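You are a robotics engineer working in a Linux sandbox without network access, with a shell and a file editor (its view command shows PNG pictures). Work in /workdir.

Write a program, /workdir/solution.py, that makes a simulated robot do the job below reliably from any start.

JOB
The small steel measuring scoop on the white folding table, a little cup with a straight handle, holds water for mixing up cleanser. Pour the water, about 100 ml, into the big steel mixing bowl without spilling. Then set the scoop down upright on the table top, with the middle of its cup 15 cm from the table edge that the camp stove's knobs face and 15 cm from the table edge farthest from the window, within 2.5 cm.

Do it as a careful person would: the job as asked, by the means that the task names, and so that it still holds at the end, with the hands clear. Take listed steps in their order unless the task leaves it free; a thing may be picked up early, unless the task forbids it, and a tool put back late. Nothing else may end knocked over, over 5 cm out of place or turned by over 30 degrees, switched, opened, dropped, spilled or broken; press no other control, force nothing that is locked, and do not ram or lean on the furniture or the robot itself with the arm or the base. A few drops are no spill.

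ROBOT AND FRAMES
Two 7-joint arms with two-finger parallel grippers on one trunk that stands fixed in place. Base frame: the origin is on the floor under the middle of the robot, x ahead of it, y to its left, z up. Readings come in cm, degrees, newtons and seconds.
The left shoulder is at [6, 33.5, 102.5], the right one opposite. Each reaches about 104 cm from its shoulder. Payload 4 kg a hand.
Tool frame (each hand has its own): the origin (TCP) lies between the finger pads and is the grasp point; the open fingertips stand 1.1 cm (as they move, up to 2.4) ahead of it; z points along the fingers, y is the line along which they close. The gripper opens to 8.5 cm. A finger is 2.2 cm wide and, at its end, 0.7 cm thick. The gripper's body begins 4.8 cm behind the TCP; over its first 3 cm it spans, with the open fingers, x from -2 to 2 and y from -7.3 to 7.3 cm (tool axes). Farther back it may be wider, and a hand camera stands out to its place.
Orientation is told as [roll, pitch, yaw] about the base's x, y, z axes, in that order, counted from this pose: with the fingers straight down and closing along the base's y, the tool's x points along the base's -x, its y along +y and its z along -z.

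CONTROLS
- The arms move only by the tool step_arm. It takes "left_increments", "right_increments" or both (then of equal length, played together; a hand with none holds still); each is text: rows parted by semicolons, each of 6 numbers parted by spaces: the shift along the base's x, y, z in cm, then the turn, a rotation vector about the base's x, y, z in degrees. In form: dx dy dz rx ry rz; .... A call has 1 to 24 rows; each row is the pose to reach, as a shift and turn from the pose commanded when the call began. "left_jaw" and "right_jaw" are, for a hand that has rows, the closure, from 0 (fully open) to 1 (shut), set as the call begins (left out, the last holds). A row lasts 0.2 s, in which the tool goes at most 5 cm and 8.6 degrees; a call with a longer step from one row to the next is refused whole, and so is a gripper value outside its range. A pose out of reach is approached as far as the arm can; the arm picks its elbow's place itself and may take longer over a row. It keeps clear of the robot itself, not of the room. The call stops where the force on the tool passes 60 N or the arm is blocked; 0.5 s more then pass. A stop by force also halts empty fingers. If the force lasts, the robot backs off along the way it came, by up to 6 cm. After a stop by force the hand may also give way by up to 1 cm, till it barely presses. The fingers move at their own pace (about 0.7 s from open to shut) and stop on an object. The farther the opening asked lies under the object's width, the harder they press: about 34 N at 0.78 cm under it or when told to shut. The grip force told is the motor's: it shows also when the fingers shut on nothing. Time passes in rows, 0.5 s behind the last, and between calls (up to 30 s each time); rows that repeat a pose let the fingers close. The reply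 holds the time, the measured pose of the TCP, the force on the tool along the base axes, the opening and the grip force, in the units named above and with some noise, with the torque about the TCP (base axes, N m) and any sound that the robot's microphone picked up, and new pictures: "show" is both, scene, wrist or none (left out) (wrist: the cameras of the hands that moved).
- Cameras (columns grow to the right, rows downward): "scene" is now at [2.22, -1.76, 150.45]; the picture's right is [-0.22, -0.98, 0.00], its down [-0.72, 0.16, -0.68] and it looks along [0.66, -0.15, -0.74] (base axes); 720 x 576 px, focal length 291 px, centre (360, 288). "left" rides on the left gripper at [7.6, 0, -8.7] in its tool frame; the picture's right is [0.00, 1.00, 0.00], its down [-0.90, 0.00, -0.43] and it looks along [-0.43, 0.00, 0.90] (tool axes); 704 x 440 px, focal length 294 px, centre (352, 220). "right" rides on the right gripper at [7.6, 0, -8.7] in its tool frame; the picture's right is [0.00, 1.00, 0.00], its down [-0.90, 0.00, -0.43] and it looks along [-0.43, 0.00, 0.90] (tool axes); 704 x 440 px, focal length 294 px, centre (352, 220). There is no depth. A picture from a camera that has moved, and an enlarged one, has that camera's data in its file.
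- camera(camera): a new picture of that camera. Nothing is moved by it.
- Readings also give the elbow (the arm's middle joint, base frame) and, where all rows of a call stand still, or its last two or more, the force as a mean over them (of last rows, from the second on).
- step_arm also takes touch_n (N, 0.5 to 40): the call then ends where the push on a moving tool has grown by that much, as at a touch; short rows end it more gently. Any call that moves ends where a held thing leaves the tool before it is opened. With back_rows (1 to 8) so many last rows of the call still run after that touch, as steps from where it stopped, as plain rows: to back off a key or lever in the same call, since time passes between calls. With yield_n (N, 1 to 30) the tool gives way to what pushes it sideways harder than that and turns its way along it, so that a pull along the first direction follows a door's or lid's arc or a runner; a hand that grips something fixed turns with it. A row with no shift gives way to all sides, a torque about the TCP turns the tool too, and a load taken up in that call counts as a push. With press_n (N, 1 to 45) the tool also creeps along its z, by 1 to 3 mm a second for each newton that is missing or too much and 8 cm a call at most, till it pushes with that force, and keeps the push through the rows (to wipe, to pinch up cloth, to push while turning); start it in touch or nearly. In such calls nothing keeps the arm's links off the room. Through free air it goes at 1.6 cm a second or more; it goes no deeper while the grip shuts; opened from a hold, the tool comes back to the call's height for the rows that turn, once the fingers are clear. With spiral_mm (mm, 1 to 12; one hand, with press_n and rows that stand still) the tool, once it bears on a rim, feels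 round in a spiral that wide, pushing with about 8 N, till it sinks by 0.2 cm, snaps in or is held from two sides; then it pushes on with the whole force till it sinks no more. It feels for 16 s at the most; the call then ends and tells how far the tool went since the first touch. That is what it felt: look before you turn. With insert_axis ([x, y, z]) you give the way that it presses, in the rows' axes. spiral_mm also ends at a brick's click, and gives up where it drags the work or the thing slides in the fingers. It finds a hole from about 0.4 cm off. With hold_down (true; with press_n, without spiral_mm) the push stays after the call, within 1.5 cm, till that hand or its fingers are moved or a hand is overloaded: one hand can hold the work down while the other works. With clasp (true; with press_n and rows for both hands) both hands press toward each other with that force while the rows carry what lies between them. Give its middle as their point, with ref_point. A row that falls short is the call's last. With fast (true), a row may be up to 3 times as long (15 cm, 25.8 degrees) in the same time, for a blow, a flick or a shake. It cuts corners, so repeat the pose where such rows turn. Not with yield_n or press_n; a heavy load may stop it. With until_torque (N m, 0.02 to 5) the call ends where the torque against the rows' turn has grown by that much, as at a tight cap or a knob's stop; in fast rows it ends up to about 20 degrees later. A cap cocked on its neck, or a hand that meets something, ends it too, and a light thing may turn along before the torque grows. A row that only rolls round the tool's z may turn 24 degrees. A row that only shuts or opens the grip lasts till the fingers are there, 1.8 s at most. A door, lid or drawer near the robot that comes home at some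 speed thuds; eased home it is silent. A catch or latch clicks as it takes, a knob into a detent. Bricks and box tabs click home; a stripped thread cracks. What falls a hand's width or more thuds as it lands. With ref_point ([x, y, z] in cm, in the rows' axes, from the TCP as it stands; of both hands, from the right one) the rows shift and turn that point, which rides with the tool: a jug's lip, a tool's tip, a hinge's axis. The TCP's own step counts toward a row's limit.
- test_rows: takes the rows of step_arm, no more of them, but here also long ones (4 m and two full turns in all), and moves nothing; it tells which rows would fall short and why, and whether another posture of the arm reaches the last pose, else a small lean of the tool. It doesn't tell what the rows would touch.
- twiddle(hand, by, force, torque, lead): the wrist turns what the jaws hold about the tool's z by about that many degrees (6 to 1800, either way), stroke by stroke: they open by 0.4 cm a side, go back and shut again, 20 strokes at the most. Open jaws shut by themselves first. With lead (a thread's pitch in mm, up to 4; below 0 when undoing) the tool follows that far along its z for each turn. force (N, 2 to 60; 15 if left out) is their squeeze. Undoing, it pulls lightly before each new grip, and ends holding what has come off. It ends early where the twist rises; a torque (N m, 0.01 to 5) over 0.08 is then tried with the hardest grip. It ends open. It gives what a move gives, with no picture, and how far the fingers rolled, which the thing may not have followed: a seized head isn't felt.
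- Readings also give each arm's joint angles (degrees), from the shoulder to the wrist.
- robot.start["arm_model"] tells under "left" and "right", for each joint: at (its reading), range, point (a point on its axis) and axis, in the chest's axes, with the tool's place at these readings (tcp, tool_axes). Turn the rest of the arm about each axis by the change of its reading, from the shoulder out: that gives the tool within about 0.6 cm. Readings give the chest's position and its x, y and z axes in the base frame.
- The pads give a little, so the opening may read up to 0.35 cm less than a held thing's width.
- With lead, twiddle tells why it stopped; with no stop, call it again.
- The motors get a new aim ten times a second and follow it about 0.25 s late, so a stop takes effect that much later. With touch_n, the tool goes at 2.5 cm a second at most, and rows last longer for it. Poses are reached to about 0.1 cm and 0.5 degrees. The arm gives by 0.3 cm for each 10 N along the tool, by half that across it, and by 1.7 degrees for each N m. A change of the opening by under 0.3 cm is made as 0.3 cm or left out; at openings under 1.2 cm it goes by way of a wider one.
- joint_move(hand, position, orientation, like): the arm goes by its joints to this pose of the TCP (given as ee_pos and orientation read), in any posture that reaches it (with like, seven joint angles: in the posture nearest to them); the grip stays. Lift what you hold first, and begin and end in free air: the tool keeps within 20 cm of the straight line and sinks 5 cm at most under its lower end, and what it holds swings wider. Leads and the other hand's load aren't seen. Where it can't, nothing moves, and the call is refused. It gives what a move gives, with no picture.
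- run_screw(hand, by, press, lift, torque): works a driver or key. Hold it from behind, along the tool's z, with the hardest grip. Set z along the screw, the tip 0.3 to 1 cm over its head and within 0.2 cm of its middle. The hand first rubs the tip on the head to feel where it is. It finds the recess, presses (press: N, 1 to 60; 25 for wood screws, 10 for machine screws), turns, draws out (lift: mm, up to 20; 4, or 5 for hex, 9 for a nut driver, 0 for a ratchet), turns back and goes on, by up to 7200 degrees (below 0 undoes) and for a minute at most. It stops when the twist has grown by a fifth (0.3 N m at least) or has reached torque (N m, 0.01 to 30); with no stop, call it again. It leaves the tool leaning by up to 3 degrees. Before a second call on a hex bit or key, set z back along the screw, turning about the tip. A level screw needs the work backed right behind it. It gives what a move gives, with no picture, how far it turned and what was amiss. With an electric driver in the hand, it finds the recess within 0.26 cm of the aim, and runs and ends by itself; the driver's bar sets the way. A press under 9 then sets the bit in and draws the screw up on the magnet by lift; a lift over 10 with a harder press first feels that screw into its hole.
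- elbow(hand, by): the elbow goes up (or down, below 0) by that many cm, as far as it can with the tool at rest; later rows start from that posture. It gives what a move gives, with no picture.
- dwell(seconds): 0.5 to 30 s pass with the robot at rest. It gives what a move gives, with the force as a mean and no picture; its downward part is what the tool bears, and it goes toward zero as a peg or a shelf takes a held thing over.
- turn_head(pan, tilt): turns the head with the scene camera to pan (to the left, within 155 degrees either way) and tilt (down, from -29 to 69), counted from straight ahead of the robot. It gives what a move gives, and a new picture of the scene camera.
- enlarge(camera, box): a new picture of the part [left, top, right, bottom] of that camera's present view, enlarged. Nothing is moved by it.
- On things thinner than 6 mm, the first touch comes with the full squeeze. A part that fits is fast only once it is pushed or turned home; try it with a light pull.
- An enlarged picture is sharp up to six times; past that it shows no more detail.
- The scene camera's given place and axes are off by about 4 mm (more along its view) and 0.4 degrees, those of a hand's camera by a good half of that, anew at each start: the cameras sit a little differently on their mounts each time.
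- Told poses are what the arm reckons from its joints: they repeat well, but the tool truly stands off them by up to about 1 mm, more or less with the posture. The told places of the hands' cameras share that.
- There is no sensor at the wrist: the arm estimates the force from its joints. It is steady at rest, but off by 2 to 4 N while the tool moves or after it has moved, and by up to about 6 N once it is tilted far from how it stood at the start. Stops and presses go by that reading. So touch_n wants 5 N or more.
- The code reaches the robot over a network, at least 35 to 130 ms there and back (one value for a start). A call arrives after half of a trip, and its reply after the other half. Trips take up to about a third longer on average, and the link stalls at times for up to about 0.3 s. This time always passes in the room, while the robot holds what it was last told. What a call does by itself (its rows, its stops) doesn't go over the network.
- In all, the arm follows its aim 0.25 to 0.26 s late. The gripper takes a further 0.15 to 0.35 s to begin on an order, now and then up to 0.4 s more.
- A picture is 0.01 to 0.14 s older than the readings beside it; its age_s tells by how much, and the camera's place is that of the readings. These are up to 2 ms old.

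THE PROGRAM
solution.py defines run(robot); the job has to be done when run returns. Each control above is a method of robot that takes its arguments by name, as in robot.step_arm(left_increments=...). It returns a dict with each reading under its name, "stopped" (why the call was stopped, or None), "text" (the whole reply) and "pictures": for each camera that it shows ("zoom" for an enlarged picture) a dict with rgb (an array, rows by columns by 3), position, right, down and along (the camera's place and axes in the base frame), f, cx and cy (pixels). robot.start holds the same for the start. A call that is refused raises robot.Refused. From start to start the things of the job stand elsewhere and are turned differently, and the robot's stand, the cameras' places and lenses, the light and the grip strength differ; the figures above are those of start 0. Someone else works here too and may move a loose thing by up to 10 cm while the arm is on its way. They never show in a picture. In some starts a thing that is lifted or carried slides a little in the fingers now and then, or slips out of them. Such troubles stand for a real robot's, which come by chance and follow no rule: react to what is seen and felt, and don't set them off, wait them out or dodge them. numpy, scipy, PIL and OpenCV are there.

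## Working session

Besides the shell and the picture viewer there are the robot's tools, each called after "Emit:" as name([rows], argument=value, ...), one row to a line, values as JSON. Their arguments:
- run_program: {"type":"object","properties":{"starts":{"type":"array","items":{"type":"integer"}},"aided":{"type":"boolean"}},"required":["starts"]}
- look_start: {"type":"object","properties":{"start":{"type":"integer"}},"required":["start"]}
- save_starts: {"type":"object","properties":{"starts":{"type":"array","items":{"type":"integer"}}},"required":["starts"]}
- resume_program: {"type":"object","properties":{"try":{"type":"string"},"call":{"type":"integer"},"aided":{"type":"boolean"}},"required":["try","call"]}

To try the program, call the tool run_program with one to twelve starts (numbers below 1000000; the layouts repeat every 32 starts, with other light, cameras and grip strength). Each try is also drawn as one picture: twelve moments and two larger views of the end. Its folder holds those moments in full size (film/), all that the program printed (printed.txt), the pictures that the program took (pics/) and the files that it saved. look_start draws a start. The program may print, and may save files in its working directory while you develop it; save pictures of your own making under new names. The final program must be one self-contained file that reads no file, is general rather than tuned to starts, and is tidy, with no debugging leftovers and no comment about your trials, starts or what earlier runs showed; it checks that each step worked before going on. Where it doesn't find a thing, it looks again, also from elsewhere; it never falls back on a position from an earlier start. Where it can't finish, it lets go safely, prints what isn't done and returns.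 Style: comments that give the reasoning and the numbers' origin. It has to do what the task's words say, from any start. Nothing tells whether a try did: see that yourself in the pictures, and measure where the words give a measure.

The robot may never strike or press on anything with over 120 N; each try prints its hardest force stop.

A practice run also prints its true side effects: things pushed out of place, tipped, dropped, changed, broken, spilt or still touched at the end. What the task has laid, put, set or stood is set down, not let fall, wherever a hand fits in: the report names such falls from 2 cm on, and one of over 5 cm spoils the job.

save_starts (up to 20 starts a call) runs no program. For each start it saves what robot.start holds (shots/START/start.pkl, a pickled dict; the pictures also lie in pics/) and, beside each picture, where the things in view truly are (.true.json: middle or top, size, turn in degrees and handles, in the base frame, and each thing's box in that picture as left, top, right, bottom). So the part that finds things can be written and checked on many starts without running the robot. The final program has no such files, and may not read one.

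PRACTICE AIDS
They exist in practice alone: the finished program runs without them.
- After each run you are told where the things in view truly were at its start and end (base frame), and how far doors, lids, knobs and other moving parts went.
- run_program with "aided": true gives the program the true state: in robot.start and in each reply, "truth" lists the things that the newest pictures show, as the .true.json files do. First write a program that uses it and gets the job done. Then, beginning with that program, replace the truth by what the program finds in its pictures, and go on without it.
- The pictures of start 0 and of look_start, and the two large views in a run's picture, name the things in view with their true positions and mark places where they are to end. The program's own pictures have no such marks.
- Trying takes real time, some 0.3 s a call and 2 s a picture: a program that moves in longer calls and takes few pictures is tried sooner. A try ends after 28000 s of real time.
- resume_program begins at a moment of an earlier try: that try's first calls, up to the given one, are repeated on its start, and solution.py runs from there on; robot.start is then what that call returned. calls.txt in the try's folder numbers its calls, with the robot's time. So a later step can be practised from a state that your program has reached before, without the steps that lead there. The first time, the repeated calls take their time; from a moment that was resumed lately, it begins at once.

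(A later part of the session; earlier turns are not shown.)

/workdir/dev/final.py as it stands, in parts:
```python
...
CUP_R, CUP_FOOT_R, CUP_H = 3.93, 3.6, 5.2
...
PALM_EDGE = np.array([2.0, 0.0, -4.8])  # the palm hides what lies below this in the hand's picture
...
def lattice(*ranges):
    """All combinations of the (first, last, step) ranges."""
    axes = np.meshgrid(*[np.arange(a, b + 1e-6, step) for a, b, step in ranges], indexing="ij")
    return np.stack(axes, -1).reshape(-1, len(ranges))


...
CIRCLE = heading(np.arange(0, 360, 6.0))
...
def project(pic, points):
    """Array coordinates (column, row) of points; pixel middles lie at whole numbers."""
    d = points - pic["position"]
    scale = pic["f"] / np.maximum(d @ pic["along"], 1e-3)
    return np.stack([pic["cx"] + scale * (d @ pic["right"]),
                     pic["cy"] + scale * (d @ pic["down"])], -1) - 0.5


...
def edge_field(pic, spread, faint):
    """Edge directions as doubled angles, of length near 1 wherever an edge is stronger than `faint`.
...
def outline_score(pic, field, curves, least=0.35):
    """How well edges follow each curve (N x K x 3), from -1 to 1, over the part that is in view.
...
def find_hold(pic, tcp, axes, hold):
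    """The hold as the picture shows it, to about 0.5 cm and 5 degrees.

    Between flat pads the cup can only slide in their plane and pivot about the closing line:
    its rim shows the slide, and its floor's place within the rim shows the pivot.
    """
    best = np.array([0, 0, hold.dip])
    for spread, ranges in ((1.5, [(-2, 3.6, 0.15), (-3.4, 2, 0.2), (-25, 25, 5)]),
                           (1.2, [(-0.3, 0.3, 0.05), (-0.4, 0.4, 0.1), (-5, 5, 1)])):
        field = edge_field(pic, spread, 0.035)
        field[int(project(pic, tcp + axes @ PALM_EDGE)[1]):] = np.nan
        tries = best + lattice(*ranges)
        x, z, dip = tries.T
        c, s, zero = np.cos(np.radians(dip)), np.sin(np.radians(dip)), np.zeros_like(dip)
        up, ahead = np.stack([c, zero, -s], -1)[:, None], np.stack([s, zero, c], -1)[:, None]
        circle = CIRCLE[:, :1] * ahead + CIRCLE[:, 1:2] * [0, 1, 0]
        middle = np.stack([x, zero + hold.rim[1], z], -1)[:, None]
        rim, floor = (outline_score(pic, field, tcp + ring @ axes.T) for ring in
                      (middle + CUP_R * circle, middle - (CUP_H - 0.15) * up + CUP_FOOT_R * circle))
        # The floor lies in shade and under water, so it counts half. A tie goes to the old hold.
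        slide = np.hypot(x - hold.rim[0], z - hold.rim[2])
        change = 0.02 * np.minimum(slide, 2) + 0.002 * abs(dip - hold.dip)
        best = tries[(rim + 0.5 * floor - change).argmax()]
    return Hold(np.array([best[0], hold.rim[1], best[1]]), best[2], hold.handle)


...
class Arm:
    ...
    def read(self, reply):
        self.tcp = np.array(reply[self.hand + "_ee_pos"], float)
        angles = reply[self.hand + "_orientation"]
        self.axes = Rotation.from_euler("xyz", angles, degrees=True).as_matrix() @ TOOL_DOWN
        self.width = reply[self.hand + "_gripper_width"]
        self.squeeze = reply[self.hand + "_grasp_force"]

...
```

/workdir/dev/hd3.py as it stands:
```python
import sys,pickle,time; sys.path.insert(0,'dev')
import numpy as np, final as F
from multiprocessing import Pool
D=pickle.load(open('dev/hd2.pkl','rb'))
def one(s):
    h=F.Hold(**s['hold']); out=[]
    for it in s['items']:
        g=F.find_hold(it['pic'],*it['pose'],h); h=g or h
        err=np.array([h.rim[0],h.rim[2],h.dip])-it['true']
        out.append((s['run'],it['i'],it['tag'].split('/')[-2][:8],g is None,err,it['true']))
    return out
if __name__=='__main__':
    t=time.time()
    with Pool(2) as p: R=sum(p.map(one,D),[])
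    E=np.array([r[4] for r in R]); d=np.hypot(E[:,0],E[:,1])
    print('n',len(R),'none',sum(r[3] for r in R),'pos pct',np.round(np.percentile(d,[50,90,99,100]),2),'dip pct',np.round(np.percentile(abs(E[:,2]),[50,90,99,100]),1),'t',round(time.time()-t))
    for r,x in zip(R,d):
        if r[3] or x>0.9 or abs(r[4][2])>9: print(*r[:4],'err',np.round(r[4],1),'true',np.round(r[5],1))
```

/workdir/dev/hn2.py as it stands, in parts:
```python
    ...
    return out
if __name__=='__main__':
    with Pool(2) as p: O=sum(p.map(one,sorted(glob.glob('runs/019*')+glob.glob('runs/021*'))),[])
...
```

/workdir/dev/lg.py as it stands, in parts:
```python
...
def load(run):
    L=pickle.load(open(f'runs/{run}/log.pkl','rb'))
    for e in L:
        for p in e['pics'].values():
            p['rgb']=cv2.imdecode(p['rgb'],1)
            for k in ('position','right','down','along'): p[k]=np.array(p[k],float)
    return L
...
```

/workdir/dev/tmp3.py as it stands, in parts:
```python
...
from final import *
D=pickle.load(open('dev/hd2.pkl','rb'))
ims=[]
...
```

View /tmp/a.png

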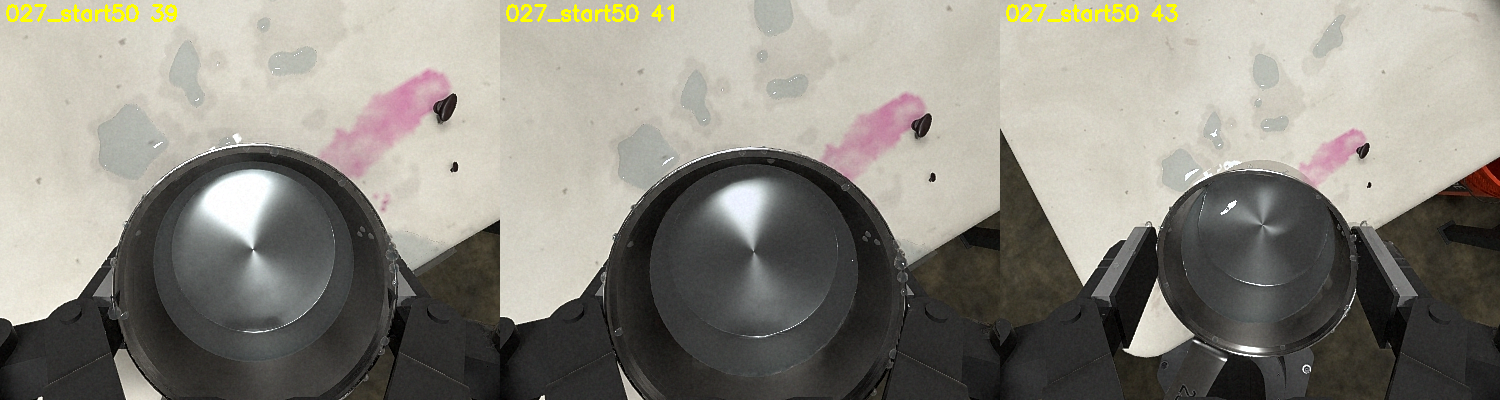

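```bash
cd /workdir; cat > dev/hd4.py <<'EOF'
import sys,pickle,time; sys.path.insert(0,'dev')
import numpy as np, final as F
from final import *
from multiprocessing import Pool
D=pickle.load(open('dev/hd2.pkl','rb'))
def sc(pic,tcp,axes,y,dip0):
    field = edge_field(pic, 1.5, 0.035)
    field[int(project(pic, tcp + axes @ PALM_EDGE)[1]):] = np.nan
    tries = np.array([0,0,dip0]) + lattice((-2, 3.6, 0.15), (-3.4, 2, 0.2), (-25, 25, 5))
    x, z, dip = tries.T
    c, s, zero = np.cos(np.radians(dip)), np.sin(np.radians(dip)), np.zeros_like(dip)
    up, ahead = np.stack([c, zero, -s], -1)[:, None], np.stack([s, zero, c], -1)[:, None]
    circle = CIRCLE[:, :1] * ahead + CIRCLE[:, 1:2] * [0, 1, 0]
    middle = np.stack([x, zero + y, z], -1)[:, None]
    rim, floor = (outline_score(pic, field, tcp + ring @ axes.T) for ring in
                  (middle + CUP_R * circle, middle - (CUP_H - 0.15) * up + CUP_FOOT_R * circle))
    return tries,rim,floor
def one(s):
    out=[]; h=s['hold']; prev=np.array([h['rim'][0],h['rim'][2],h['dip']])
    for it in s['items']:
        T,r,f=sc(it['pic'],*it['pose'],h['rim'][1],round(prev[2]))
        out.append(dict(run=s['run'],i=it['i'],T=T.astype(np.float32),r=r.astype(np.float16),f=f.astype(np.float16),true=it['true'],prev=prev)); prev=it['true']
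    return out
if __name__=='__main__':
    with Pool(2) as p: R=sum(p.map(one,D),[])
    pickle.dump(R,open('/tmp/hd4.pkl','wb'))
EOF
python3 dev/hd4.py; cat > dev/hd5.py <<'EOF'
import pickle,numpy as np
R=pickle.load(open('/tmp/hd4.pkl','rb'))
rows=[]
for e in R:
    T,r,f=e['T'],e['r'].astype(float),e['f'].astype(float); d=np.hypot(*(T[:,:2]-e['true'][:2]).T); s=r+0.5*f
    near=d<1.0; far=d>1.8
    i=np.where(near,s,-9).argmax(); j=np.where(far,s,-9).argmax()
    moved=np.hypot(*(e['true'][:2]-e['prev'][:2]))
    dp=np.hypot(*(T[:,:2]-e['prev'][:2]).T)
    k=np.where(dp<0.8,s,-9).argmax()
    rows.append((s[i]-s[j],e['run'],e['i'],round(r[i],2),round(f[i],2),'|',round(r[j],2),round(f[j],2),np.round(T[j]-e['true'],1),'moved',round(moved,1),'old',round(s[i]-s[k],2),round(r[k],2)))
for x in sorted(rows,key=lambda x:x[0])[:15]: print(round(x[0],2),*x[1:])
print()
for x in rows:
    if x[10]>1.2: print(round(x[0],2),*x[1:])
print(np.percentile([x[3] for x in rows],[0,1,5,50]))
EOF
python3 dev/hd5.py
```

```text
-0.03 019_start6 24 0.8 0.38 | 0.79 0.44 [-1.3  2.5 10.4] moved 0.1 old 0.0 0.8
-0.02 021_start44 23 0.71 0.32 | 0.76 0.27 [-1.6  2.8 -3.4] moved 0.6 old 0.0 0.71
-0.01 019_start38 68 0.73 0.41 | 0.77 0.34 [-2.4  3.9  5. ] moved 0.1 old 0.0 0.73
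-0.01 019_start38 66 0.72 0.56 | 0.8 0.42 [-2.3  3.8  5.8] moved 0.1 old 0.0 0.72
0.01 027_start50 41 0.83 0.29 | 0.87 0.17 [-1.6  2.6 -7.1] moved 0.7 old 0.15 0.62
0.01 019_start32 23 0.81 0.35 | 0.78 0.4 [-1.5  2.2  4.9] moved 0.1 old 0.0 0.81
0.01 027_start43 23 0.84 0.23 | 0.78 0.32 [-1.4  2.   0.2] moved 0.1 old 0.0 0.84
0.02 019_start39 23 0.8 0.32 | 0.75 0.36 [-1.8  2.9  4.9] moved 0.1 old 0.0 0.8
0.05 009_start6 22 0.8 0.4 | 0.79 0.33 [-1.3  2.4  6.3] moved 0.2 old 0.0 0.8
0.06 021_start47 45 0.73 0.29 | 0.63 0.37 [-1.6  3.   4.4] moved 0.0 old 0.0 0.73
0.06 027_start47 23 0.69 0.49 | 0.66 0.42 [-1.9  2.9 10.3] moved 0.0 old 0.0 0.69
0.07 019_start38 64 0.76 0.6 | 0.8 0.37 [-2.4  3.9  4.3] moved 0.1 old 0.0 0.76
0.07 027_start47 70 0.72 0.33 | 0.64 0.36 [ -0.4   1.8 -12.1] moved 0.1 old 0.0 0.72
0.08 027_start4 23 0.8 0.24 | 0.72 0.21 [-1.7  2.6 -2.1] moved 0.5 old 0.0 0.8
0.1 025_start4 23 0.82 0.46 | 0.81 0.29 [-2.1  2.3  9.4] moved 0.1 old 0.0 0.82

0.28 009_start4 42 0.82 0.39 | 0.56 0.36 [-0.6 -1.7 16.5] moved 1.9 old 0.25 0.54
0.37 021_start43 85 0.69 0.46 | 0.53 0.05 [  0.3  -2.1 -11.1] moved 1.3 old 0.09 0.64
0.28 025_start17 21 0.88 0.81 | 0.72 0.58 [ 1.9 -3.5  1.4] moved 2.7 old 0.7 0.3
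0.19 027_start47 19 0.87 0.61 | 0.83 0.32 [-1.9  2.9  9.5] moved 1.6 old 0.29 0.65
0.22 027_start50 43 0.79 0.28 | 0.66 0.12 [  1.5  -3.1 -37.8] moved 3.8 old 0.22 0.66
[0.58 0.62 0.65 0.82]
```

```bash
cd /workdir; python3 - <<'EOF'
p='dev/final.py'; s=open(p).read()
a='''        # The floor lies in shade and under water, so it counts half. A tie goes to the old hold.
        slide = np.hypot(x - hold.rim[0], z - hold.rim[2])
        change = 0.02 * np.minimum(slide, 2)'''
b='''        # The floor lies in shade and under water, so it counts half. The water's edge looks as good
        # as a rim that has slid down, so a slide has to score 0.1 more than the hold as it was.
        slide = np.hypot(x - hold.rim[0], z - hold.rim[2])
        change = 0.05 * np.minimum(slide, 2)'''
assert a in s; open(p,'w').write(s.replace(a,b))
EOF
python3 dev/hd3.py; cat dev/final.py dev/wrap.py > solution.py
```

```text
n 584 none 0 pos pct [0.33 0.66 0.9  1.15] dip pct [ 1.1  3.9  7.2 10.5] t 104
019_start38 82 set_down False err [-0.5  0.8 -3.7] true [ 1.2 -2.9 76.7]
019_start39 30 pour False err [-0.5  0.7 -2. ] true [ 1.4 -2.1 65. ]
025_start4 69 _work False err [-0.5  0.8 -5. ] true [-0.  -1.9 82. ]
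026_start4 60 go_over_ False err [ 0.1  0.9 -6.2] true [ 1.1 -2.7 56.2]
027_start47 70 pour False err [-0.2  1.1 -4.1] true [-0.1 -1.  82.1]
027_start47 75 pour False err [-0.   0.9 -3.3] true [-0.1 -0.9 81.3]
027_start47 81 stand_at False err [-0.   0.9 -3.2] true [-0.3 -0.9 86.2]
027_start50 50 go_over_ False err [ -0.1  -0.1 -10.5] true [-0.7  0.7 81.5]
```

Emit:
run_program(starts=[65,66,67,68,69,70,71,72,73,74,81,82], aided=true)

```text
start 65: the program ran to its end; ended at 96 s after 49 calls; force stops 0; side effects: none; picture: runs/028_start65/film.png
truly, at the start (base frame, cm): measuring cup middle [64.5, 10.4, 76.6], turned 135.0 degrees; steel mixing bowl middle [84.2, -19.7, 77.9], turned 49.0 degrees; berry skin middle [52.7, -2.3, 74.2], turned -5.0 degrees; left burner knob middle [71.8, 15.4, 78.8], turned to 0.0 degrees (shut 0.0, open 160.0); glass pot lid middle [79.4, 30.9, 103.9], turned -97.0 degrees; stock pot middle [79.4, 30.7, 92.0], turned -45.0 degrees; left wind shield middle [69.6, 47.4, 90.1], turned to 0.0 degrees (shut 90.0, open 0.0); igniter button middle [78.5, 9.2, 79.2], slid to -0.0 (shut 0.0, open 0.6)
truly, at the end (base frame, cm): measuring cup middle [52.1, 14.7, 76.6], turned 94.0 degrees; steel mixing bowl middle [84.2, -19.7, 77.9], turned 49.0 degrees; berry skin middle [52.7, -2.3, 74.2], turned -5.0 degrees; berry skin middle [50.1, -3.4, 74.0], turned -4.0 degrees; igniter button middle [78.5, 9.2, 79.2], slid to -0.0 (shut 0.0, open 0.6); left burner knob middle [71.8, 15.4, 78.8], turned to 0.0 degrees (shut 0.0, open 160.0)
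truly, parts that move: left burner knob turns from 0 (shut) to 160 (open) degrees: 0 at the start, 0 to 0 on the way, 0 at the end; left wind shield turns from 90 (shut) to 0 (open) degrees: 0 at the start, 0 to 0 on the way, 0 at the end; igniter button slides from 0 (shut) to 6 (open) mm: -0 at the start, -0 to -0 on the way, -0 at the end; right burner knob turns from 0 (shut) to 160 (open) degrees: 0 at the start, 0 to 0 on the way, 0 at the end; right wind shield turns from 90 (shut) to 0 (open) degrees: 0 at the start, 0 to 0 on the way, 0 at the end; stove lid turns from 0 (shut) to 90 (open) degrees: 90 at the start, 90 to 90 on the way, 90 at the end
The scoop stands 14.8 cm from the knobs' edge and 14.8 cm from the edge farthest from the window.
The water is in the bowl.

start 66: the program ran to its end; ended at 92 s after 49 calls; force stops 0; side effects: none; picture: runs/028_start66/film.png
truly, at the start (base frame, cm): measuring cup middle [39.4, 14.5, 76.6], turned 135.0 degrees; steel mixing bowl middle [72.1, -11.3, 77.9], turned -35.0 degrees; glass pot lid middle [72.3, 38.0, 103.9], turned -97.0 degrees; stock pot middle [72.4, 37.8, 92.0], turned -45.0 degrees
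truly, at the end (base frame, cm): measuring cup middle [44.6, 21.7, 76.6], turned 103.0 degrees; steel mixing bowl middle [72.1, -11.3, 77.9], turned -35.0 degrees; berry skin middle [45.6, 4.8, 74.2], turned -5.0 degrees; left wind shield middle [62.5, 54.4, 90.1], turned to 0.0 degrees (shut 90.0, open 0.0); igniter button middle [71.4, 16.2, 79.2], slid to -0.0 (shut 0.0, open 0.6); left burner knob middle [64.8, 22.5, 78.8], turned to 0.0 degrees (shut 0.0, open 160.0)
truly, parts that move: left wind shield turns from 90 (shut) to 0 (open) degrees: 0 at the start, 0 to 0 on the way, 0 at the end; igniter button slides from 0 (shut) to 6 (open) mm: -0 at the start, -0 to -0 on the way, -0 at the end; right burner knob turns from 0 (shut) to 160 (open) degrees: 0 at the start, 0 to 0 on the way, 0 at the end; left burner knob turns from 0 (shut) to 160 (open) degrees: 0 at the start, 0 to 0 on the way, 0 at the end; right wind shield turns from 90 (shut) to 0 (open) degrees: 0 at the start, 0 to 0 on the way, 0 at the end
The scoop stands 15.1 cm from the knobs' edge and 15.0 cm from the edge farthest from the window.
The water is in the bowl.

start 67: the program ran to its end; ended at 102 s after 51 calls; force stops 0; side effects: none; picture: runs/028_start67/film.png
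truly, at the start (base frame, cm): measuring cup middle [51.7, 10.5, 76.6], turned 135.0 degrees; steel mixing bowl middle [79.1, -20.8, 77.9], turned -45.0 degrees; glass pot lid middle [75.9, 34.5, 103.9], turned -97.0 degrees; stock pot middle [75.9, 34.3, 92.0], turned -45.0 degrees; left burner knob middle [68.3, 19.0, 78.8], turned to 0.0 degrees (shut 0.0, open 160.0); left wind shield middle [66.0, 50.9, 90.1], turned to 0.0 degrees (shut 90.0, open 0.0); berry skin middle [49.1, 1.3, 74.2], turned -5.0 degrees; igniter button middle [74.9, 12.7, 79.2], slid to -0.0 (shut 0.0, open 0.6); stove grate middle [82.9, 27.4, 81.4], turned -45.0 degrees; camp stove middle [83.3, 26.8, 78.6], turned -45.0 degrees; shop towel middle [81.2, -16.4, 74.0], its own corners [[62.8, -15.7, 74.1], [81.9, -34.7, 74.2], [99.6, -17.1, 74.1], [80.5, 2.0, 74.1]], 100% lying open
truly, at the end (base frame, cm): measuring cup middle [48.2, 18.3, 76.6], turned 99.0 degrees; steel mixing bowl middle [79.1, -20.8, 77.9], turned -45.0 degrees; berry skin middle [49.1, 1.3, 74.2], turned -5.0 degrees; igniter button middle [74.9, 12.7, 79.2], slid to -0.0 (shut 0.0, open 0.6); left burner knob middle [68.3, 19.0, 78.8], turned to 0.0 degrees (shut 0.0, open 160.0)
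truly, parts that move: left burner knob turns from 0 (shut) to 160 (open) degrees: 0 at the start, 0 to 0 on the way, 0 at the end; left wind shield turns from 90 (shut) to 0 (open) degrees: 0 at the start, 0 to 0 on the way, 0 at the end; igniter button slides from 0 (shut) to 6 (open) mm: -0 at the start, -0 to -0 on the way, -0 at the end; right burner knob turns from 0 (shut) to 160 (open) degrees: 0 at the start, 0 to 0 on the way, 0 at the end; right wind shield turns from 90 (shut) to 0 (open) degrees: 0 at the start, 0 to 0 on the way, 0 at the end
The scoop stands 14.9 cm from the knobs' edge and 14.9 cm from the edge farthest from the window.
The water is in the bowl.

start 68: the program ran to its end; ended at 90 s after 48 calls; force stops 0; side effects: none; picture: runs/028_start68/film.png
truly, at the start (base frame, cm): measuring cup middle [47.7, 4.8, 76.6], turned 135.0 degrees; steel mixing bowl middle [70.4, -19.7, 77.9], turned -141.0 degrees; glass pot lid middle [72.3, 30.9, 103.9], turned -97.0 degrees; stock pot middle [72.4, 30.7, 92.0], turned -45.0 degrees; left wind shield middle [62.5, 47.4, 90.1], turned to 0.0 degrees (shut 90.0, open 0.0); left burner knob middle [64.8, 15.4, 78.8], turned to 0.0 degrees (shut 0.0, open 160.0); berry skin middle [45.6, -2.3, 74.2], turned -5.0 degrees; igniter button middle [71.4, 9.2, 79.2], slid to -0.0 (shut 0.0, open 0.6); stove grate middle [79.4, 23.8, 81.4], turned -45.0 degrees; camp stove middle [79.8, 23.2, 78.6], turned -45.0 degrees
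truly, at the end (base frame, cm): measuring cup middle [45.1, 14.6, 76.6], turned 99.0 degrees; steel mixing bowl middle [70.4, -19.7, 77.9], turned -141.0 degrees; berry skin middle [45.6, -2.3, 74.2], turned -5.0 degrees; left wind shield middle [62.5, 47.4, 90.1], turned to 0.0 degrees (shut 90.0, open 0.0); igniter button middle [71.4, 9.2, 79.2], slid to -0.0 (shut 0.0, open 0.6); left burner knob middle [64.8, 15.4, 78.8], turned to 0.0 degrees (shut 0.0, open 160.0)
truly, parts that move: left wind shield turns from 90 (shut) to 0 (open) degrees: 0 at the start, 0 to 0 on the way, 0 at the end; left burner knob turns from 0 (shut) to 160 (open) degrees: 0 at the start, 0 to 0 on the way, 0 at the end; igniter button slides from 0 (shut) to 6 (open) mm: -0 at the start, -0 to -0 on the way, -0 at the end; right burner knob turns from 0 (shut) to 160 (open) degrees: 0 at the start, 0 to 0 on the way, 0 at the end; right wind shield turns from 90 (shut) to 0 (open) degrees: 0 at the start, 0 to 0 on the way, 0 at the end
The scoop stands 15.0 cm from the knobs' edge and 15.0 cm from the edge farthest from the window.
The water is in the bowl.

start 69: the program ran to its end; ended at 92 s after 49 calls; force stops 0; side effects: none; picture: runs/028_start69/film.png
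truly, at the start (base frame, cm): measuring cup middle [42.1, 11.0, 76.6], turned 135.0 degrees; steel mixing bowl middle [71.5, -12.9, 77.9], turned -43.0 degrees; glass pot lid middle [75.9, 34.4, 103.9], turned -97.0 degrees; berry skin middle [49.1, 1.3, 74.2], turned -5.0 degrees; left burner knob middle [68.3, 18.9, 78.8], turned to 0.0 degrees (shut 0.0, open 160.0); stock pot middle [75.9, 34.3, 92.0], turned -45.0 degrees; left wind shield middle [66.1, 50.9, 90.1], turned to 0.0 degrees (shut 90.0, open 0.0)
truly, at the end (base frame, cm): measuring cup middle [48.7, 18.0, 76.6], turned 97.0 degrees; steel mixing bowl middle [71.5, -12.9, 77.9], turned -43.0 degrees; berry skin middle [49.1, 1.3, 74.2], turned -5.0 degrees; igniter button middle [74.9, 12.7, 79.2], slid to -0.0 (shut 0.0, open 0.6); left burner knob middle [68.3, 18.9, 78.8], turned to 0.0 degrees (shut 0.0, open 160.0)
truly, parts that move: left burner knob turns from 0 (shut) to 160 (open) degrees: 0 at the start, 0 to 0 on the way, 0 at the end; left wind shield turns from 90 (shut) to 0 (open) degrees: 0 at the start, 0 to 0 on the way, 0 at the end; igniter button slides from 0 (shut) to 6 (open) mm: -0 at the start, -0 to -0 on the way, -0 at the end; right burner knob turns from 0 (shut) to 160 (open) degrees: 0 at the start, 0 to 0 on the way, 0 at the end; right wind shield turns from 90 (shut) to 0 (open) degrees: 0 at the start, 0 to 0 on the way, 0 at the end
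The scoop stands 14.8 cm from the knobs' edge and 15.1 cm from the edge farthest from the window.
The water is in the bowl.

start 70: the program ran to its end; ended at 96 s after 49 calls; force stops 0; side effects: none; picture: runs/028_start70/film.png
truly, at the start (base frame, cm): measuring cup middle [57.8, -5.5, 76.6], turned 135.0 degrees; steel mixing bowl middle [78.1, -24.1, 77.9], turned -38.0 degrees; berry skin middle [49.1, -5.8, 74.2], turned -5.0 degrees; left burner knob middle [68.3, 11.9, 78.8], turned to 0.0 degrees (shut 0.0, open 160.0); glass pot lid middle [75.9, 27.4, 103.9], turned -97.0 degrees; stock pot middle [75.9, 27.2, 92.0], turned -45.0 degrees; igniter button middle [74.9, 5.6, 79.2], slid to -0.0 (shut 0.0, open 0.6); left wind shield middle [66.1, 43.8, 90.1], turned to 0.0 degrees (shut 90.0, open 0.0)
truly, at the end (base frame, cm): measuring cup middle [45.3, 5.6, 76.6], turned -162.0 degrees; steel mixing bowl middle [78.1, -24.1, 77.9], turned -38.0 degrees; berry skin middle [49.1, -5.8, 74.2], turned -5.0 degrees; igniter button middle [74.9, 5.6, 79.2], slid to -0.0 (shut 0.0, open 0.6); left burner knob middle [68.3, 11.9, 78.8], turned to 0.0 degrees (shut 0.0, open 160.0)
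truly, parts that move: left burner knob turns from 0 (shut) to 160 (open) degrees: 0 at the start, 0 to 0 on the way, 0 at the end; igniter button slides from 0 (shut) to 6 (open) mm: -0 at the start, -0 to -0 on the way, -0 at the end; left wind shield turns from 90 (shut) to 0 (open) degrees: 0 at the start, 0 to 0 on the way, 0 at the end; right burner knob turns from 0 (shut) to 160 (open) degrees: 0 at the start, 0 to 0 on the way, 0 at the end; right wind shield turns from 90 (shut) to 0 (open) degrees: 0 at the start, 0 to 0 on the way, 0 at the end
The scoop stands 15.1 cm from the knobs' edge and 15.0 cm from the edge farthest from the window.
The water is in the bowl.

start 71: the program ran to its end; ended at 94 s after 49 calls; force stops 0; side effects: none; picture: runs/028_start71/film.png
truly, at the start (base frame, cm): measuring cup middle [53.4, -5.8, 76.6], turned 135.0 degrees; steel mixing bowl middle [75.6, -17.3, 77.9], turned -45.0 degrees; glass pot lid middle [72.3, 38.0, 103.9], turned -97.0 degrees; left burner knob middle [64.8, 22.5, 78.8], turned to 0.0 degrees (shut 0.0, open 160.0); berry skin middle [45.6, 4.8, 74.2], turned -5.0 degrees; stock pot middle [72.4, 37.8, 92.0], turned -45.0 degrees
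truly, at the end (base frame, cm): measuring cup middle [41.8, 15.9, 76.6], turned -153.0 degrees; steel mixing bowl middle [75.6, -17.3, 77.9], turned -45.0 degrees; berry skin middle [45.6, 4.8, 74.2], turned -5.0 degrees; igniter button middle [71.4, 16.3, 79.2], slid to -0.0 (shut 0.0, open 0.6); left wind shield middle [62.5, 54.4, 90.1], turned to 0.0 degrees (shut 90.0, open 0.0); left burner knob middle [64.8, 22.5, 78.8], turned to 0.0 degrees (shut 0.0, open 160.0)
truly, parts that move: left burner knob turns from 0 (shut) to 160 (open) degrees: 0 at the start, 0 to 0 on the way, 0 at the end; left wind shield turns from 90 (shut) to 0 (open) degrees: 0 at the start, 0 to 0 on the way, 0 at the end; igniter button slides from 0 (shut) to 6 (open) mm: -0 at the start, -0 to -0 on the way, -0 at the end; right burner knob turns from 0 (shut) to 160 (open) degrees: 0 at the start, 0 to 0 on the way, 0 at the end; right wind shield turns from 90 (shut) to 0 (open) degrees: 0 at the start, 0 to 0 on the way, 0 at the end
The scoop stands 15.3 cm from the knobs' edge and 14.9 cm from the edge farthest from the window.
The water is in the bowl.

start 72: the program ran to its end; ended at 110 s after 60 calls; force stops 0; side effects: none; picture: runs/028_start72/film.png
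truly, at the start (base frame, cm): measuring cup middle [71.4, 9.2, 76.6], turned 135.0 degrees; steel mixing bowl middle [82.7, -24.4, 77.9], turned -45.0 degrees; glass pot lid middle [79.4, 30.9, 103.9], turned -97.0 degrees; left burner knob middle [71.8, 15.4, 78.8], turned to 0.0 degrees (shut 0.0, open 160.0); stock pot middle [79.4, 30.7, 92.0], turned -45.0 degrees; left wind shield middle [69.6, 47.4, 90.1], turned to 0.0 degrees (shut 90.0, open 0.0); berry skin middle [52.7, -2.3, 74.2], turned -5.0 degrees; igniter button middle [78.5, 9.2, 79.2], slid to -0.0 (shut 0.0, open 0.6); stove grate middle [86.4, 23.8, 81.4], turned -45.0 degrees; camp stove middle [86.8, 23.2, 78.6], turned -45.0 degrees
truly, at the end (base frame, cm): measuring cup middle [51.1, 14.4, 76.6], turned 110.0 degrees; steel mixing bowl middle [82.7, -24.4, 77.9], turned -45.0 degrees; berry skin middle [52.7, -2.3, 74.2], turned -5.0 degrees; igniter button middle [78.5, 9.2, 79.2], slid to -0.0 (shut 0.0, open 0.6); left burner knob middle [71.8, 15.4, 78.8], turned to -0.0 degrees (shut 0.0, open 160.0)
truly, parts that move: left burner knob turns from 0 (shut) to 160 (open) degrees: 0 at the start, 0 to 0 on the way, -0 at the end; left wind shield turns from 90 (shut) to 0 (open) degrees: 0 at the start, 0 to 0 on the way, 0 at the end; igniter button slides from 0 (shut) to 6 (open) mm: -0 at the start, -0 to -0 on the way, -0 at the end; right burner knob turns from 0 (shut) to 160 (open) degrees: 0 at the start, 0 to 0 on the way, 0 at the end; right wind shield turns from 90 (shut) to 0 (open) degrees: 0 at the start, 0 to 0 on the way, 0 at the end; stove lid turns from 0 (shut) to 90 (open) degrees: 90 at the start, 90 to 90 on the way, 90 at the end
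The scoop stands 14.9 cm from the knobs' edge and 14.9 cm from the edge farthest from the window.
The water is in the bowl.

start 73: the program ran to its end; ended at 91 s after 48 calls; force stops 0; side effects: none; picture: runs/028_start73/film.png
truly, at the start (base frame, cm): measuring cup middle [55.5, -5.4, 76.6], turned 135.0 degrees; steel mixing bowl middle [77.0, -21.5, 77.9], turned -44.0 degrees; glass pot lid middle [72.3, 30.9, 103.9], turned -97.0 degrees; left burner knob middle [64.8, 15.4, 78.8], turned to 0.0 degrees (shut 0.0, open 160.0); berry skin middle [45.6, -2.3, 74.2], turned -5.0 degrees; stock pot middle [72.4, 30.7, 92.0], turned -45.0 degrees; igniter button middle [71.4, 9.2, 79.2], slid to -0.0 (shut 0.0, open 0.6); left wind shield middle [62.5, 47.4, 90.1], turned to 0.0 degrees (shut 90.0, open 0.0)
truly, at the end (base frame, cm): measuring cup middle [41.7, 9.3, 76.6], turned -156.0 degrees; steel mixing bowl middle [77.0, -21.5, 77.9], turned -44.0 degrees; berry skin middle [45.6, -2.3, 74.2], turned -5.0 degrees; left wind shield middle [62.5, 47.4, 90.1], turned to 0.0 degrees (shut 90.0, open 0.0); igniter button middle [71.4, 9.2, 79.2], slid to -0.0 (shut 0.0, open 0.6); left burner knob middle [64.8, 15.4, 78.8], turned to 0.0 degrees (shut 0.0, open 160.0)
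truly, parts that move: left burner knob turns from 0 (shut) to 160 (open) degrees: 0 at the start, 0 to 0 on the way, 0 at the end; igniter button slides from 0 (shut) to 6 (open) mm: -0 at the start, -0 to -0 on the way, -0 at the end; left wind shield turns from 90 (shut) to 0 (open) degrees: 0 at the start, 0 to 0 on the way, 0 at the end; right burner knob turns from 0 (shut) to 160 (open) degrees: 0 at the start, 0 to 0 on the way, 0 at the end; right wind shield turns from 90 (shut) to 0 (open) degrees: 0 at the start, 0 to 0 on the way, 0 at the end
The scoop stands 15.2 cm from the knobs' edge and 14.7 cm from the edge farthest from the window.
The water is in the bowl.

start 74: the program ran to its end; ended at 97 s after 49 calls; force stops 0; side effects: none; picture: runs/028_start74/film.png
truly, at the start (base frame, cm): measuring cup middle [65.7, 1.6, 76.6], turned 135.0 degrees; steel mixing bowl middle [75.6, -24.4, 77.9], turned -45.0 degrees; glass pot lid middle [72.3, 30.9, 103.9], turned -97.0 degrees; stock pot middle [72.4, 30.7, 92.0], turned -45.0 degrees; berry skin middle [45.6, -2.3, 74.2], turned -5.0 degrees; left burner knob middle [64.8, 15.4, 78.8], turned to 0.0 degrees (shut 0.0, open 160.0); left wind shield middle [62.5, 47.4, 90.1], turned to 0.0 degrees (shut 90.0, open 0.0)
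truly, at the end (base frame, cm): measuring cup middle [41.5, 8.9, 76.6], turned -157.0 degrees; steel mixing bowl middle [75.6, -24.4, 77.9], turned -45.0 degrees; berry skin middle [45.6, -2.3, 74.2], turned -5.0 degrees; left wind shield middle [62.5, 47.4, 90.1], turned to 0.0 degrees (shut 90.0, open 0.0); igniter button middle [71.4, 9.2, 79.2], slid to -0.0 (shut 0.0, open 0.6); left burner knob middle [64.8, 15.4, 78.8], turned to 0.0 degrees (shut 0.0, open 160.0)
truly, parts that move: left burner knob turns from 0 (shut) to 160 (open) degrees: 0 at the start, 0 to 0 on the way, 0 at the end; left wind shield turns from 90 (shut) to 0 (open) degrees: 0 at the start, 0 to 0 on the way, 0 at the end; igniter button slides from 0 (shut) to 6 (open) mm: -0 at the start, -0 to -0 on the way, -0 at the end; right burner knob turns from 0 (shut) to 160 (open) degrees: 0 at the start, 0 to 0 on the way, 0 at the end; right wind shield turns from 90 (shut) to 0 (open) degrees: 0 at the start, 0 to 0 on the way, 0 at the end
The scoop stands 14.9 cm from the knobs' edge and 14.9 cm from the edge farthest from the window.
The water is in the bowl.

start 81: the program ran to its end; ended at 101 s after 54 calls; force stops 0; side effects: none; picture: runs/028_start81/film.png
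truly, at the start (base frame, cm): measuring cup middle [56.8, 13.4, 76.6], turned 135.0 degrees; steel mixing bowl middle [75.6, -24.4, 77.9], turned -45.0 degrees; glass pot lid middle [72.3, 30.9, 103.9], turned -97.0 degrees; berry skin middle [45.6, -2.3, 74.2], turned -5.0 degrees; left burner knob middle [64.8, 15.4, 78.8], turned to 0.0 degrees (shut 0.0, open 160.0); stock pot middle [72.4, 30.7, 92.0], turned -45.0 degrees; left wind shield middle [62.5, 47.4, 90.1], turned to 0.0 degrees (shut 90.0, open 0.0); igniter button middle [71.4, 9.2, 79.2], slid to -0.0 (shut 0.0, open 0.6)
truly, at the end (base frame, cm): measuring cup middle [45.0, 15.1, 76.6], turned 99.0 degrees; steel mixing bowl middle [75.6, -24.4, 77.9], turned -45.0 degrees; berry skin middle [45.6, -2.3, 74.2], turned -5.0 degrees; left wind shield middle [62.5, 47.4, 90.1], turned to 0.0 degrees (shut 90.0, open 0.0); igniter button middle [71.4, 9.2, 79.2], slid to -0.0 (shut 0.0, open 0.6); left burner knob middle [64.8, 15.4, 78.8], turned to 0.0 degrees (shut 0.0, open 160.0)
truly, parts that move: left burner knob turns from 0 (shut) to 160 (open) degrees: 0 at the start, 0 to 0 on the way, 0 at the end; left wind shield turns from 90 (shut) to 0 (open) degrees: 0 at the start, 0 to 0 on the way, 0 at the end; igniter button slides from 0 (shut) to 6 (open) mm: -0 at the start, -0 to -0 on the way, -0 at the end; right burner knob turns from 0 (shut) to 160 (open) degrees: 0 at the start, 0 to 0 on the way, 0 at the end; right wind shield turns from 90 (shut) to 0 (open) degrees: 0 at the start, 0 to 0 on the way, 0 at the end; stove lid turns from 0 (shut) to 90 (open) degrees: 90 at the start, 90 to 90 on the way, 90 at the end
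The scoop stands 15.3 cm from the knobs' edge and 14.8 cm from the edge farthest from the window.
The water is in the bowl.

start 82: the program ran to its end; ended at 128 s after 73 calls; force stops 0; side effects: none; picture: runs/028_start82/film.png
truly, at the start (base frame, cm): measuring cup middle [45.7, 12.7, 76.6], turned 135.0 degrees; steel mixing bowl middle [81.3, -15.7, 77.9], turned -55.0 degrees; berry skin middle [56.2, 1.3, 74.2], turned -5.0 degrees; glass pot lid middle [82.9, 34.5, 103.9], turned -97.0 degrees; left burner knob middle [75.4, 19.0, 78.8], turned to 0.0 degrees (shut 0.0, open 160.0)
truly, at the end (base frame, cm): measuring cup middle [55.7, 18.3, 76.6], turned 95.0 degrees; steel mixing bowl middle [81.3, -15.7, 77.9], turned -55.0 degrees; berry skin middle [56.2, 1.3, 74.2], turned -5.0 degrees; berry skin middle [53.6, 0.1, 74.0], turned -4.0 degrees; igniter button middle [82.0, 12.7, 79.2], slid to -0.0 (shut 0.0, open 0.6); left burner knob middle [75.4, 19.0, 78.8], turned to 0.0 degrees (shut 0.0, open 160.0)
truly, parts that move: left burner knob turns from 0 (shut) to 160 (open) degrees: 0 at the start, 0 to 0 on the way, 0 at the end; igniter button slides from 0 (shut) to 6 (open) mm: -0 at the start, -0 to -0 on the way, -0 at the end; right burner knob turns from 0 (shut) to 160 (open) degrees: 0 at the start, 0 to 0 on the way, 0 at the end; right wind shield turns from 90 (shut) to 0 (open) degrees: 0 at the start, 0 to 0 on the way, 0 at the end; left wind shield turns from 90 (shut) to 0 (open) degrees: 0 at the start, 0 to 0 on the way, 0 at the end
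The scoop stands 14.9 cm from the knobs' edge and 14.9 cm from the edge farthest from the window.
The water is in the bowl.
```

```bash
cd /workdir; python3 dev/an.py 028; python3 dev/an.py 028_start72 v | cut -c1-200 | sed -n 8,35p;  python3 dev/an.py 028_start82 v | cut -c1-200 | sed -n 12,50p
```

```text
028_start65 t 94.8 goal err 0.6 tilt 0 slide (0.4, 2) grip (59, 49) |  14.8  14.8  The water is in the bowl. 
028_start66 t 91.0 goal err 0.5 tilt 0 slide (0.1, 2) grip (63, 50) |  15.1  15.0  The water is in the bowl. 
028_start67 t 100.7 goal err 0.6 tilt 0 slide (0.2, 0) grip (64, 49) |  14.9  14.9  The water is in the bowl. 
028_start68 t 89.3 goal err 0.3 tilt 0 slide (0.3, 1) grip (63, 49) |  15.0  15.0  The water is in the bowl. 
028_start69 t 91.2 goal err 0.5 tilt 0 slide (0.3, -1) grip (62, 49) |  14.8  15.1  The water is in the bowl. 
028_start70 t 94.8 goal err 0.2 tilt 0 slide (0.3, 1) grip (63, 154) |  15.1  15.0  The water is in the bowl. 
028_start71 t 93.2 goal err 0.4 tilt 0 slide (0.4, 3) grip (64, 154) |  15.3  14.9  The water is in the bowl. 
028_start72 t 109.0 goal err 0.5 tilt 0 slide (0.2, -1) grip (59, 68) |  14.9  14.9  The water is in the bowl. 
     13 do_round/pick_up/slide_in STOP stopped in row 7 (right hand): the force on the tool changed by as much as was asked; the 
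     13 do_round/pick_up/slide_in t23.2 cup moved [71.4, 9.2, 76.6] 135.0 -> [72.4, 9.8, 76.6] 122.0 tcp [73.  6. 80.]
028_start73 t 90.8 goal err 0.6 tilt 0 slide (0.3, -1) grip (63, 154) |  15.2  14.7  The water is in the bowl. 
028_start74 t 95.7 goal err 0.5 tilt 0 slide (0.2, -1) grip (65, 155) |  14.9  14.9  The water is in the bowl. 
028_start81 t 100.2 goal err 0.4 tilt 0 slide (0.3, -1) grip (60, 49) |  15.3  14.8  The water is in the bowl. 
028_start82 t 127.5 goal err 0.6 tilt 0 slide (1.3, 2) grip (63, 50) |  14.9  14.9  The water is in the bowl. 
7 test_r do_round/pick_up/slide_in/choose_grip 12.1 [ 57.8 -12.9 110.9] w 8.52 ([71.4, 9.2, 76.6], 0, 74.0) None 
8 step_a do_round/pick_up/slide_in 16.6 [70.4  4.  90.5] w 8.52 ([71.4, 9.2, 76.6], 0, 74.0) None 
9 camera do_round/pick_up/slide_in 16.6 [70.4  4.  90.5] w 8.52 ([71.4, 9.2, 76.6], 0, 74.0) None 
10 step_a do_round/pick_up/slide_in 19.4 [72.   4.8 81.6] w 8.52 ([71.4, 9.2, 76.6], 0, 74.0) None 
11 camera do_round/pick_up/slide_in 19.4 [72.   4.8 81.6] w 8.52 ([71.4, 9.2, 76.6], 0, 74.0) None 
12 step_a do_round/pick_up/slide_in 20.9 [72.1  4.8 81.6] w 8.52 ([71.4, 9.2, 76.6], 0, 74.0) None 
13 step_a do_round/pick_up/slide_in 23.2 [73.2  5.8 80.2] w 8.52 ([72.4, 9.8, 76.6], 0, 74.0) None stopped in row 7 (right hand):
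14 step_a do_round/pick_up/slide_in/back_out 26.0 [69.2  3.4 88. ] w 8.52 ([72.4, 9.8, 76.6], 0, 74.0) None 
15 step_a do_round/pick_up/survey/go_overlook 27.8 [69.2  3.4 99. ] w 8.52 ([72.4, 9.8, 76.6], 0, 74.0) None 
16 joint_ do_round/pick_up/survey/go_overlook 30.1 [ 58.5 -13.2 110.9] w 8.52 ([72.4, 9.8, 76.6], 0, 74.0) None 
17 camera do_round/pick_up/survey 30.1 [ 58.5 -13.2 110.9] w 8.52 ([72.4, 9.8, 76.6], 0, 74.0) None 
18 enlarg do_round/pick_up/survey 30.1 [ 58.5 -13.2 110.9] w 8.52 ([72.4, 9.8, 76.6], 0, 74.0) None 
19 test_r do_round/pick_up/slide_in/choose_grip 30.1 [ 58.5 -13.2 110.9] w 8.52 ([72.4, 9.8, 76.6], 0, 74.0) None 
20 step_a do_round/pick_up/slide_in 34.6 [72.   2.5 90.6] w 8.52 ([72.4, 9.8, 76.6], 0, 74.0) None 
21 camera do_round/pick_up/slide_in 34.6 [72.   2.5 90.6] w 8.52 ([72.4, 9.8, 76.6], 0, 74.0) None 
22 step_a do_round/pick_up/slide_in 37.4 [73.1  3.9 81.6] w 8.52 ([72.4, 9.8, 76.6], 0, 74.0) None 
23 camera do_round/pick_up/slide_in 37.4 [73.1  3.9 81.6] w 8.52 ([72.4, 9.8, 76.6], 0, 74.0) None 
24 step_a do_round/pick_up/slide_in 38.8 [73.1  3.9 81.6] w 8.52 ([72.4, 9.8, 76.6], 0, 74.0) None 
25 step_a do_round/pick_up/slide_in 42.2 [74.7  6.2 76.8] w 8.52 ([72.4, 9.8, 76.6], 0, 74.0) None 
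26 camera do_round/pick_up/slide_in 42.2 [74.7  6.2 76.8] w 8.52 ([72.4, 9.8, 76.6], 0, 74.0) None 
27 step_a do_round/pick_up/tighten 44.3 [74.7  6.1 76.8] w 7.88 ([72.4, 9.8, 76.6], 0, 74.0) ([1.1, -0.0, -2.4], 59) 
28 camera do_round/pick_up/check_hold 44.3 [74.7  6.1 76.8] w 7.88 ([72.4, 9.8, 76.6], 0, 74.0) ([1.1, -0.0, -2.4], 59) 
29 step_a do_round/lift/carry 46.4 [74.6  6.2 78.2] w 7.88 ([72.4, 9.8, 78.0], 1, 75.4) ([1.1, -0.0, -2.5], 60) 
30 camera do_round/lift/check_hold 46.4 [74.6  6.2 78.2] w 7.88 ([72.4, 9.8, 78.1], 1, 75.4) ([1.1, -0.0, -2.5], 60) 
31 step_a do_round/lift/carry 51.3 [74.8  6.  86.3] w 7.88 ([72.5, 9.6, 86.1], 1, 83.5) ([1.1, -0.0, -2.4], 59) 
32 camera do_round/lift/check_hold 51.3 [74.8  6.  86.3] w 7.88 ([72.5, 9.7, 86.1], 1, 83.4) ([1.1, -0.0, -2.4], 59) 
33 step_a do_round/pour/go_over_bowl/carry 56.8 [ 76.  -25.9  86.2] w 7.88 ([77.2, -21.8, 85.9], 1, 83.3) ([1.2, -0.0, -2.5], 59) 
34 camera do_round/pour/go_over_bowl/check_hold 56.8 [ 76.  -25.9  86.2] w 7.88 ([77.2, -21.8, 85.9], 1, 83.3) ([1.2, -0.0, -2.5], 59) 
11 step_a do_round/pick_up/slide_in 22.3 [48.5  7.2 81.8] w 8.52 ([45.7, 12.7, 76.6], 0, 74.0) None 
12 camera do_round/pick_up/slide_in 22.3 [48.5  7.2 81.8] w 8.52 ([45.7, 12.7, 76.6], 0, 74.0) None 
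13 step_a do_round/pick_up/slide_in 23.7 [48.5  7.3 81.8] w 8.52 ([45.7, 12.7, 76.6], 0, 74.0) None 
14 step_a do_round/pick_up/slide_in 27.1 [48.7  9.6 76.8] w 8.52 ([45.7, 12.7, 76.6], 0, 74.0) None 
15 camera do_round/pick_up/slide_in 27.1 [48.7  9.6 76.8] w 8.52 ([45.7, 12.7, 76.6], 0, 74.0) None 
16 step_a do_round/pick_up/tighten 29.2 [48.7  9.6 76.8] w 7.77 ([45.8, 12.7, 76.6], 0, 74.0) ([1.1, 0.2, -2.5], 63) 
17 camera do_round/pick_up/check_hold 29.2 [48.7  9.6 76.8] w 7.77 ([45.8, 12.7, 76.6], 0, 74.0) ([1.1, 0.2, -2.5], 63) 
18 step_a do_round/lift/carry 31.9 [48.7  9.6 78.2] w 7.77 ([45.6, 12.4, 77.0], 1, 74.3) ([1.1, 0.2, -2.5], 63) 
19 camera do_round/lift/check_hold 31.9 [48.7  9.6 78.2] w 7.77 ([45.6, 12.4, 77.0], 1, 74.3) ([1.1, 0.2, -2.5], 63) 
20 step_a do_round/lift/stand_at/carry 33.4 [48.7  9.8 78.2] w 7.77 ([45.6, 12.6, 77.1], 3, 74.1) ([0.5, 0.2, -1.4], 61) 
21 camera do_round/lift/stand_at/check_hold 33.4 [48.7  9.8 78.2] w 7.77 ([45.7, 12.6, 77.1], 3, 74.1) ([0.5, 0.2, -1.4], 61) 
22 step_a do_round/lift/stand_at/carry 35.0 [48.8  9.9 78.2] w 7.77 ([45.7, 12.8, 77.1], 4, 74.0) ([0.4, 0.2, -1.3], 60) 
23 camera do_round/lift/stand_at/check_hold 35.0 [48.8  9.9 78.2] w 7.77 ([45.7, 12.7, 77.1], 4, 74.0) ([0.4, 0.2, -1.3], 60) 
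24 step_a do_round/lift/stand_at 37.5 [48.8 10.  78. ] w 7.77 ([45.7, 12.8, 76.8], 2, 73.9) ([0.4, 0.2, -1.3], 60) stopped in row 7 (right hand):
25 step_a do_round/lift/stand_at/let_go 39.1 [48.7  9.9 78. ] w 8.52 ([45.7, 12.7, 76.6], 0, 74.0) ([0.4, 0.2, -1.3], 60) 
26 step_a do_round/lift/stand_at/let_go/back_out 41.9 [48.4  5.4 85.8] w 8.52 ([45.7, 12.7, 76.6], 0, 74.0) None 
27 step_a survey/go_overlook 43.9 [48.3  5.4 99. ] w 8.52 ([45.7, 12.7, 76.6], 0, 74.0) None 
28 joint_ survey/go_overlook 46.6 [ 58.   -5.5 110.9] w 8.52 ([45.7, 12.7, 76.6], 0, 74.0) None 
29 camera survey 46.6 [ 58.   -5.5 110.9] w 8.52 ([45.7, 12.7, 76.6], 0, 74.0) None 
30 enlarg survey 46.6 [ 58.   -5.5 110.9] w 8.52 ([45.7, 12.7, 76.6], 0, 74.0) None 
31 enlarg survey 46.6 [ 58.   -5.5 110.9] w 8.52 ([45.7, 12.7, 76.6], 0, 74.0) None 
32 test_r do_round/pick_up/slide_in/choose_grip 46.6 [ 58.   -5.5 110.9] w 8.52 ([45.7, 12.7, 76.6], 0, 74.0) None 
33 step_a do_round/pick_up/slide_in 51.0 [48.4  5.9 90.9] w 8.52 ([45.7, 12.7, 76.6], 0, 74.0) None 
34 camera do_round/pick_up/slide_in 51.0 [48.4  5.9 90.9] w 8.52 ([45.7, 12.7, 76.6], 0, 74.0) None 
35 step_a do_round/pick_up/slide_in 53.9 [48.5  7.3 81.8] w 8.52 ([45.7, 12.7, 76.6], 0, 74.0) None 
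36 camera do_round/pick_up/slide_in 53.9 [48.5  7.3 81.8] w 8.52 ([45.7, 12.7, 76.6], 0, 74.0) None 
37 step_a do_round/pick_up/slide_in 55.3 [48.6  7.3 81.8] w 8.52 ([45.7, 12.7, 76.6], 0, 74.0) None 
38 step_a do_round/pick_up/slide_in 58.7 [48.7  9.6 76.8] w 8.52 ([45.7, 12.7, 76.6], 0, 74.0) None 
39 camera do_round/pick_up/slide_in 58.7 [48.7  9.6 76.8] w 8.52 ([45.7, 12.7, 76.6], 0, 74.0) None 
40 step_a do_round/pick_up/tighten 60.6 [48.7  9.6 76.8] w 7.71 ([45.7, 12.7, 76.6], 0, 74.0) ([1.1, 0.3, -2.3], 62) 
41 camera do_round/pick_up/check_hold 60.6 [48.7  9.6 76.8] w 7.71 ([45.7, 12.7, 76.6], 0, 74.0) ([1.1, 0.3, -2.3], 62) 
42 step_a do_round/lift/carry 62.7 [48.8  9.8 78.3] w 7.71 ([45.7, 12.8, 78.2], 3, 75.3) ([1.1, 0.3, -2.2], 62) 
43 camera do_round/lift/check_hold 62.7 [48.8  9.8 78.3] w 7.71 ([45.7, 12.8, 78.3], 3, 75.3) ([1.1, 0.3, -2.2], 62) 
44 step_a do_round/lift/carry 67.6 [48.8  9.8 86.3] w 7.71 ([45.7, 12.8, 86.2], 3, 83.2) ([1.2, 0.3, -2.3], 62) 
45 camera do_round/lift/check_hold 67.6 [48.8  9.8 86.3] w 7.71 ([45.7, 12.8, 86.2], 3, 83.2) ([1.2, 0.3, -2.3], 62) 
46 step_a do_round/pour/go_over_bowl/carry 73.6 [ 74.8 -16.8  86.3] w 7.77 ([76.6, -13.0, 86.2], 1, 83.5) ([1.1, 0.3, -2.2], 61) 
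47 step_a do_round/pour/go_over_bowl/carry 74.4 [ 74.9 -16.9  86.5] w 7.77 ([76.7, -13.1, 86.4], 1, 83.8) ([1.1, 0.3, -2.2], 61) 
48 camera do_round/pour/go_over_bowl/check_hold 74.4 [ 74.9 -16.9  86.5] w 7.77 ([76.7, -13.1, 86.4], 1, 83.8) ([1.1, 0.3, -2.2], 61) 
49 test_r do_round/pour/plan_pour 74.4 [ 74.9 -16.9  86.5] w 7.77 ([76.7, -13.1, 86.4], 1, 83.8) ([1.3, 0.3, -2.3], 59) 
```

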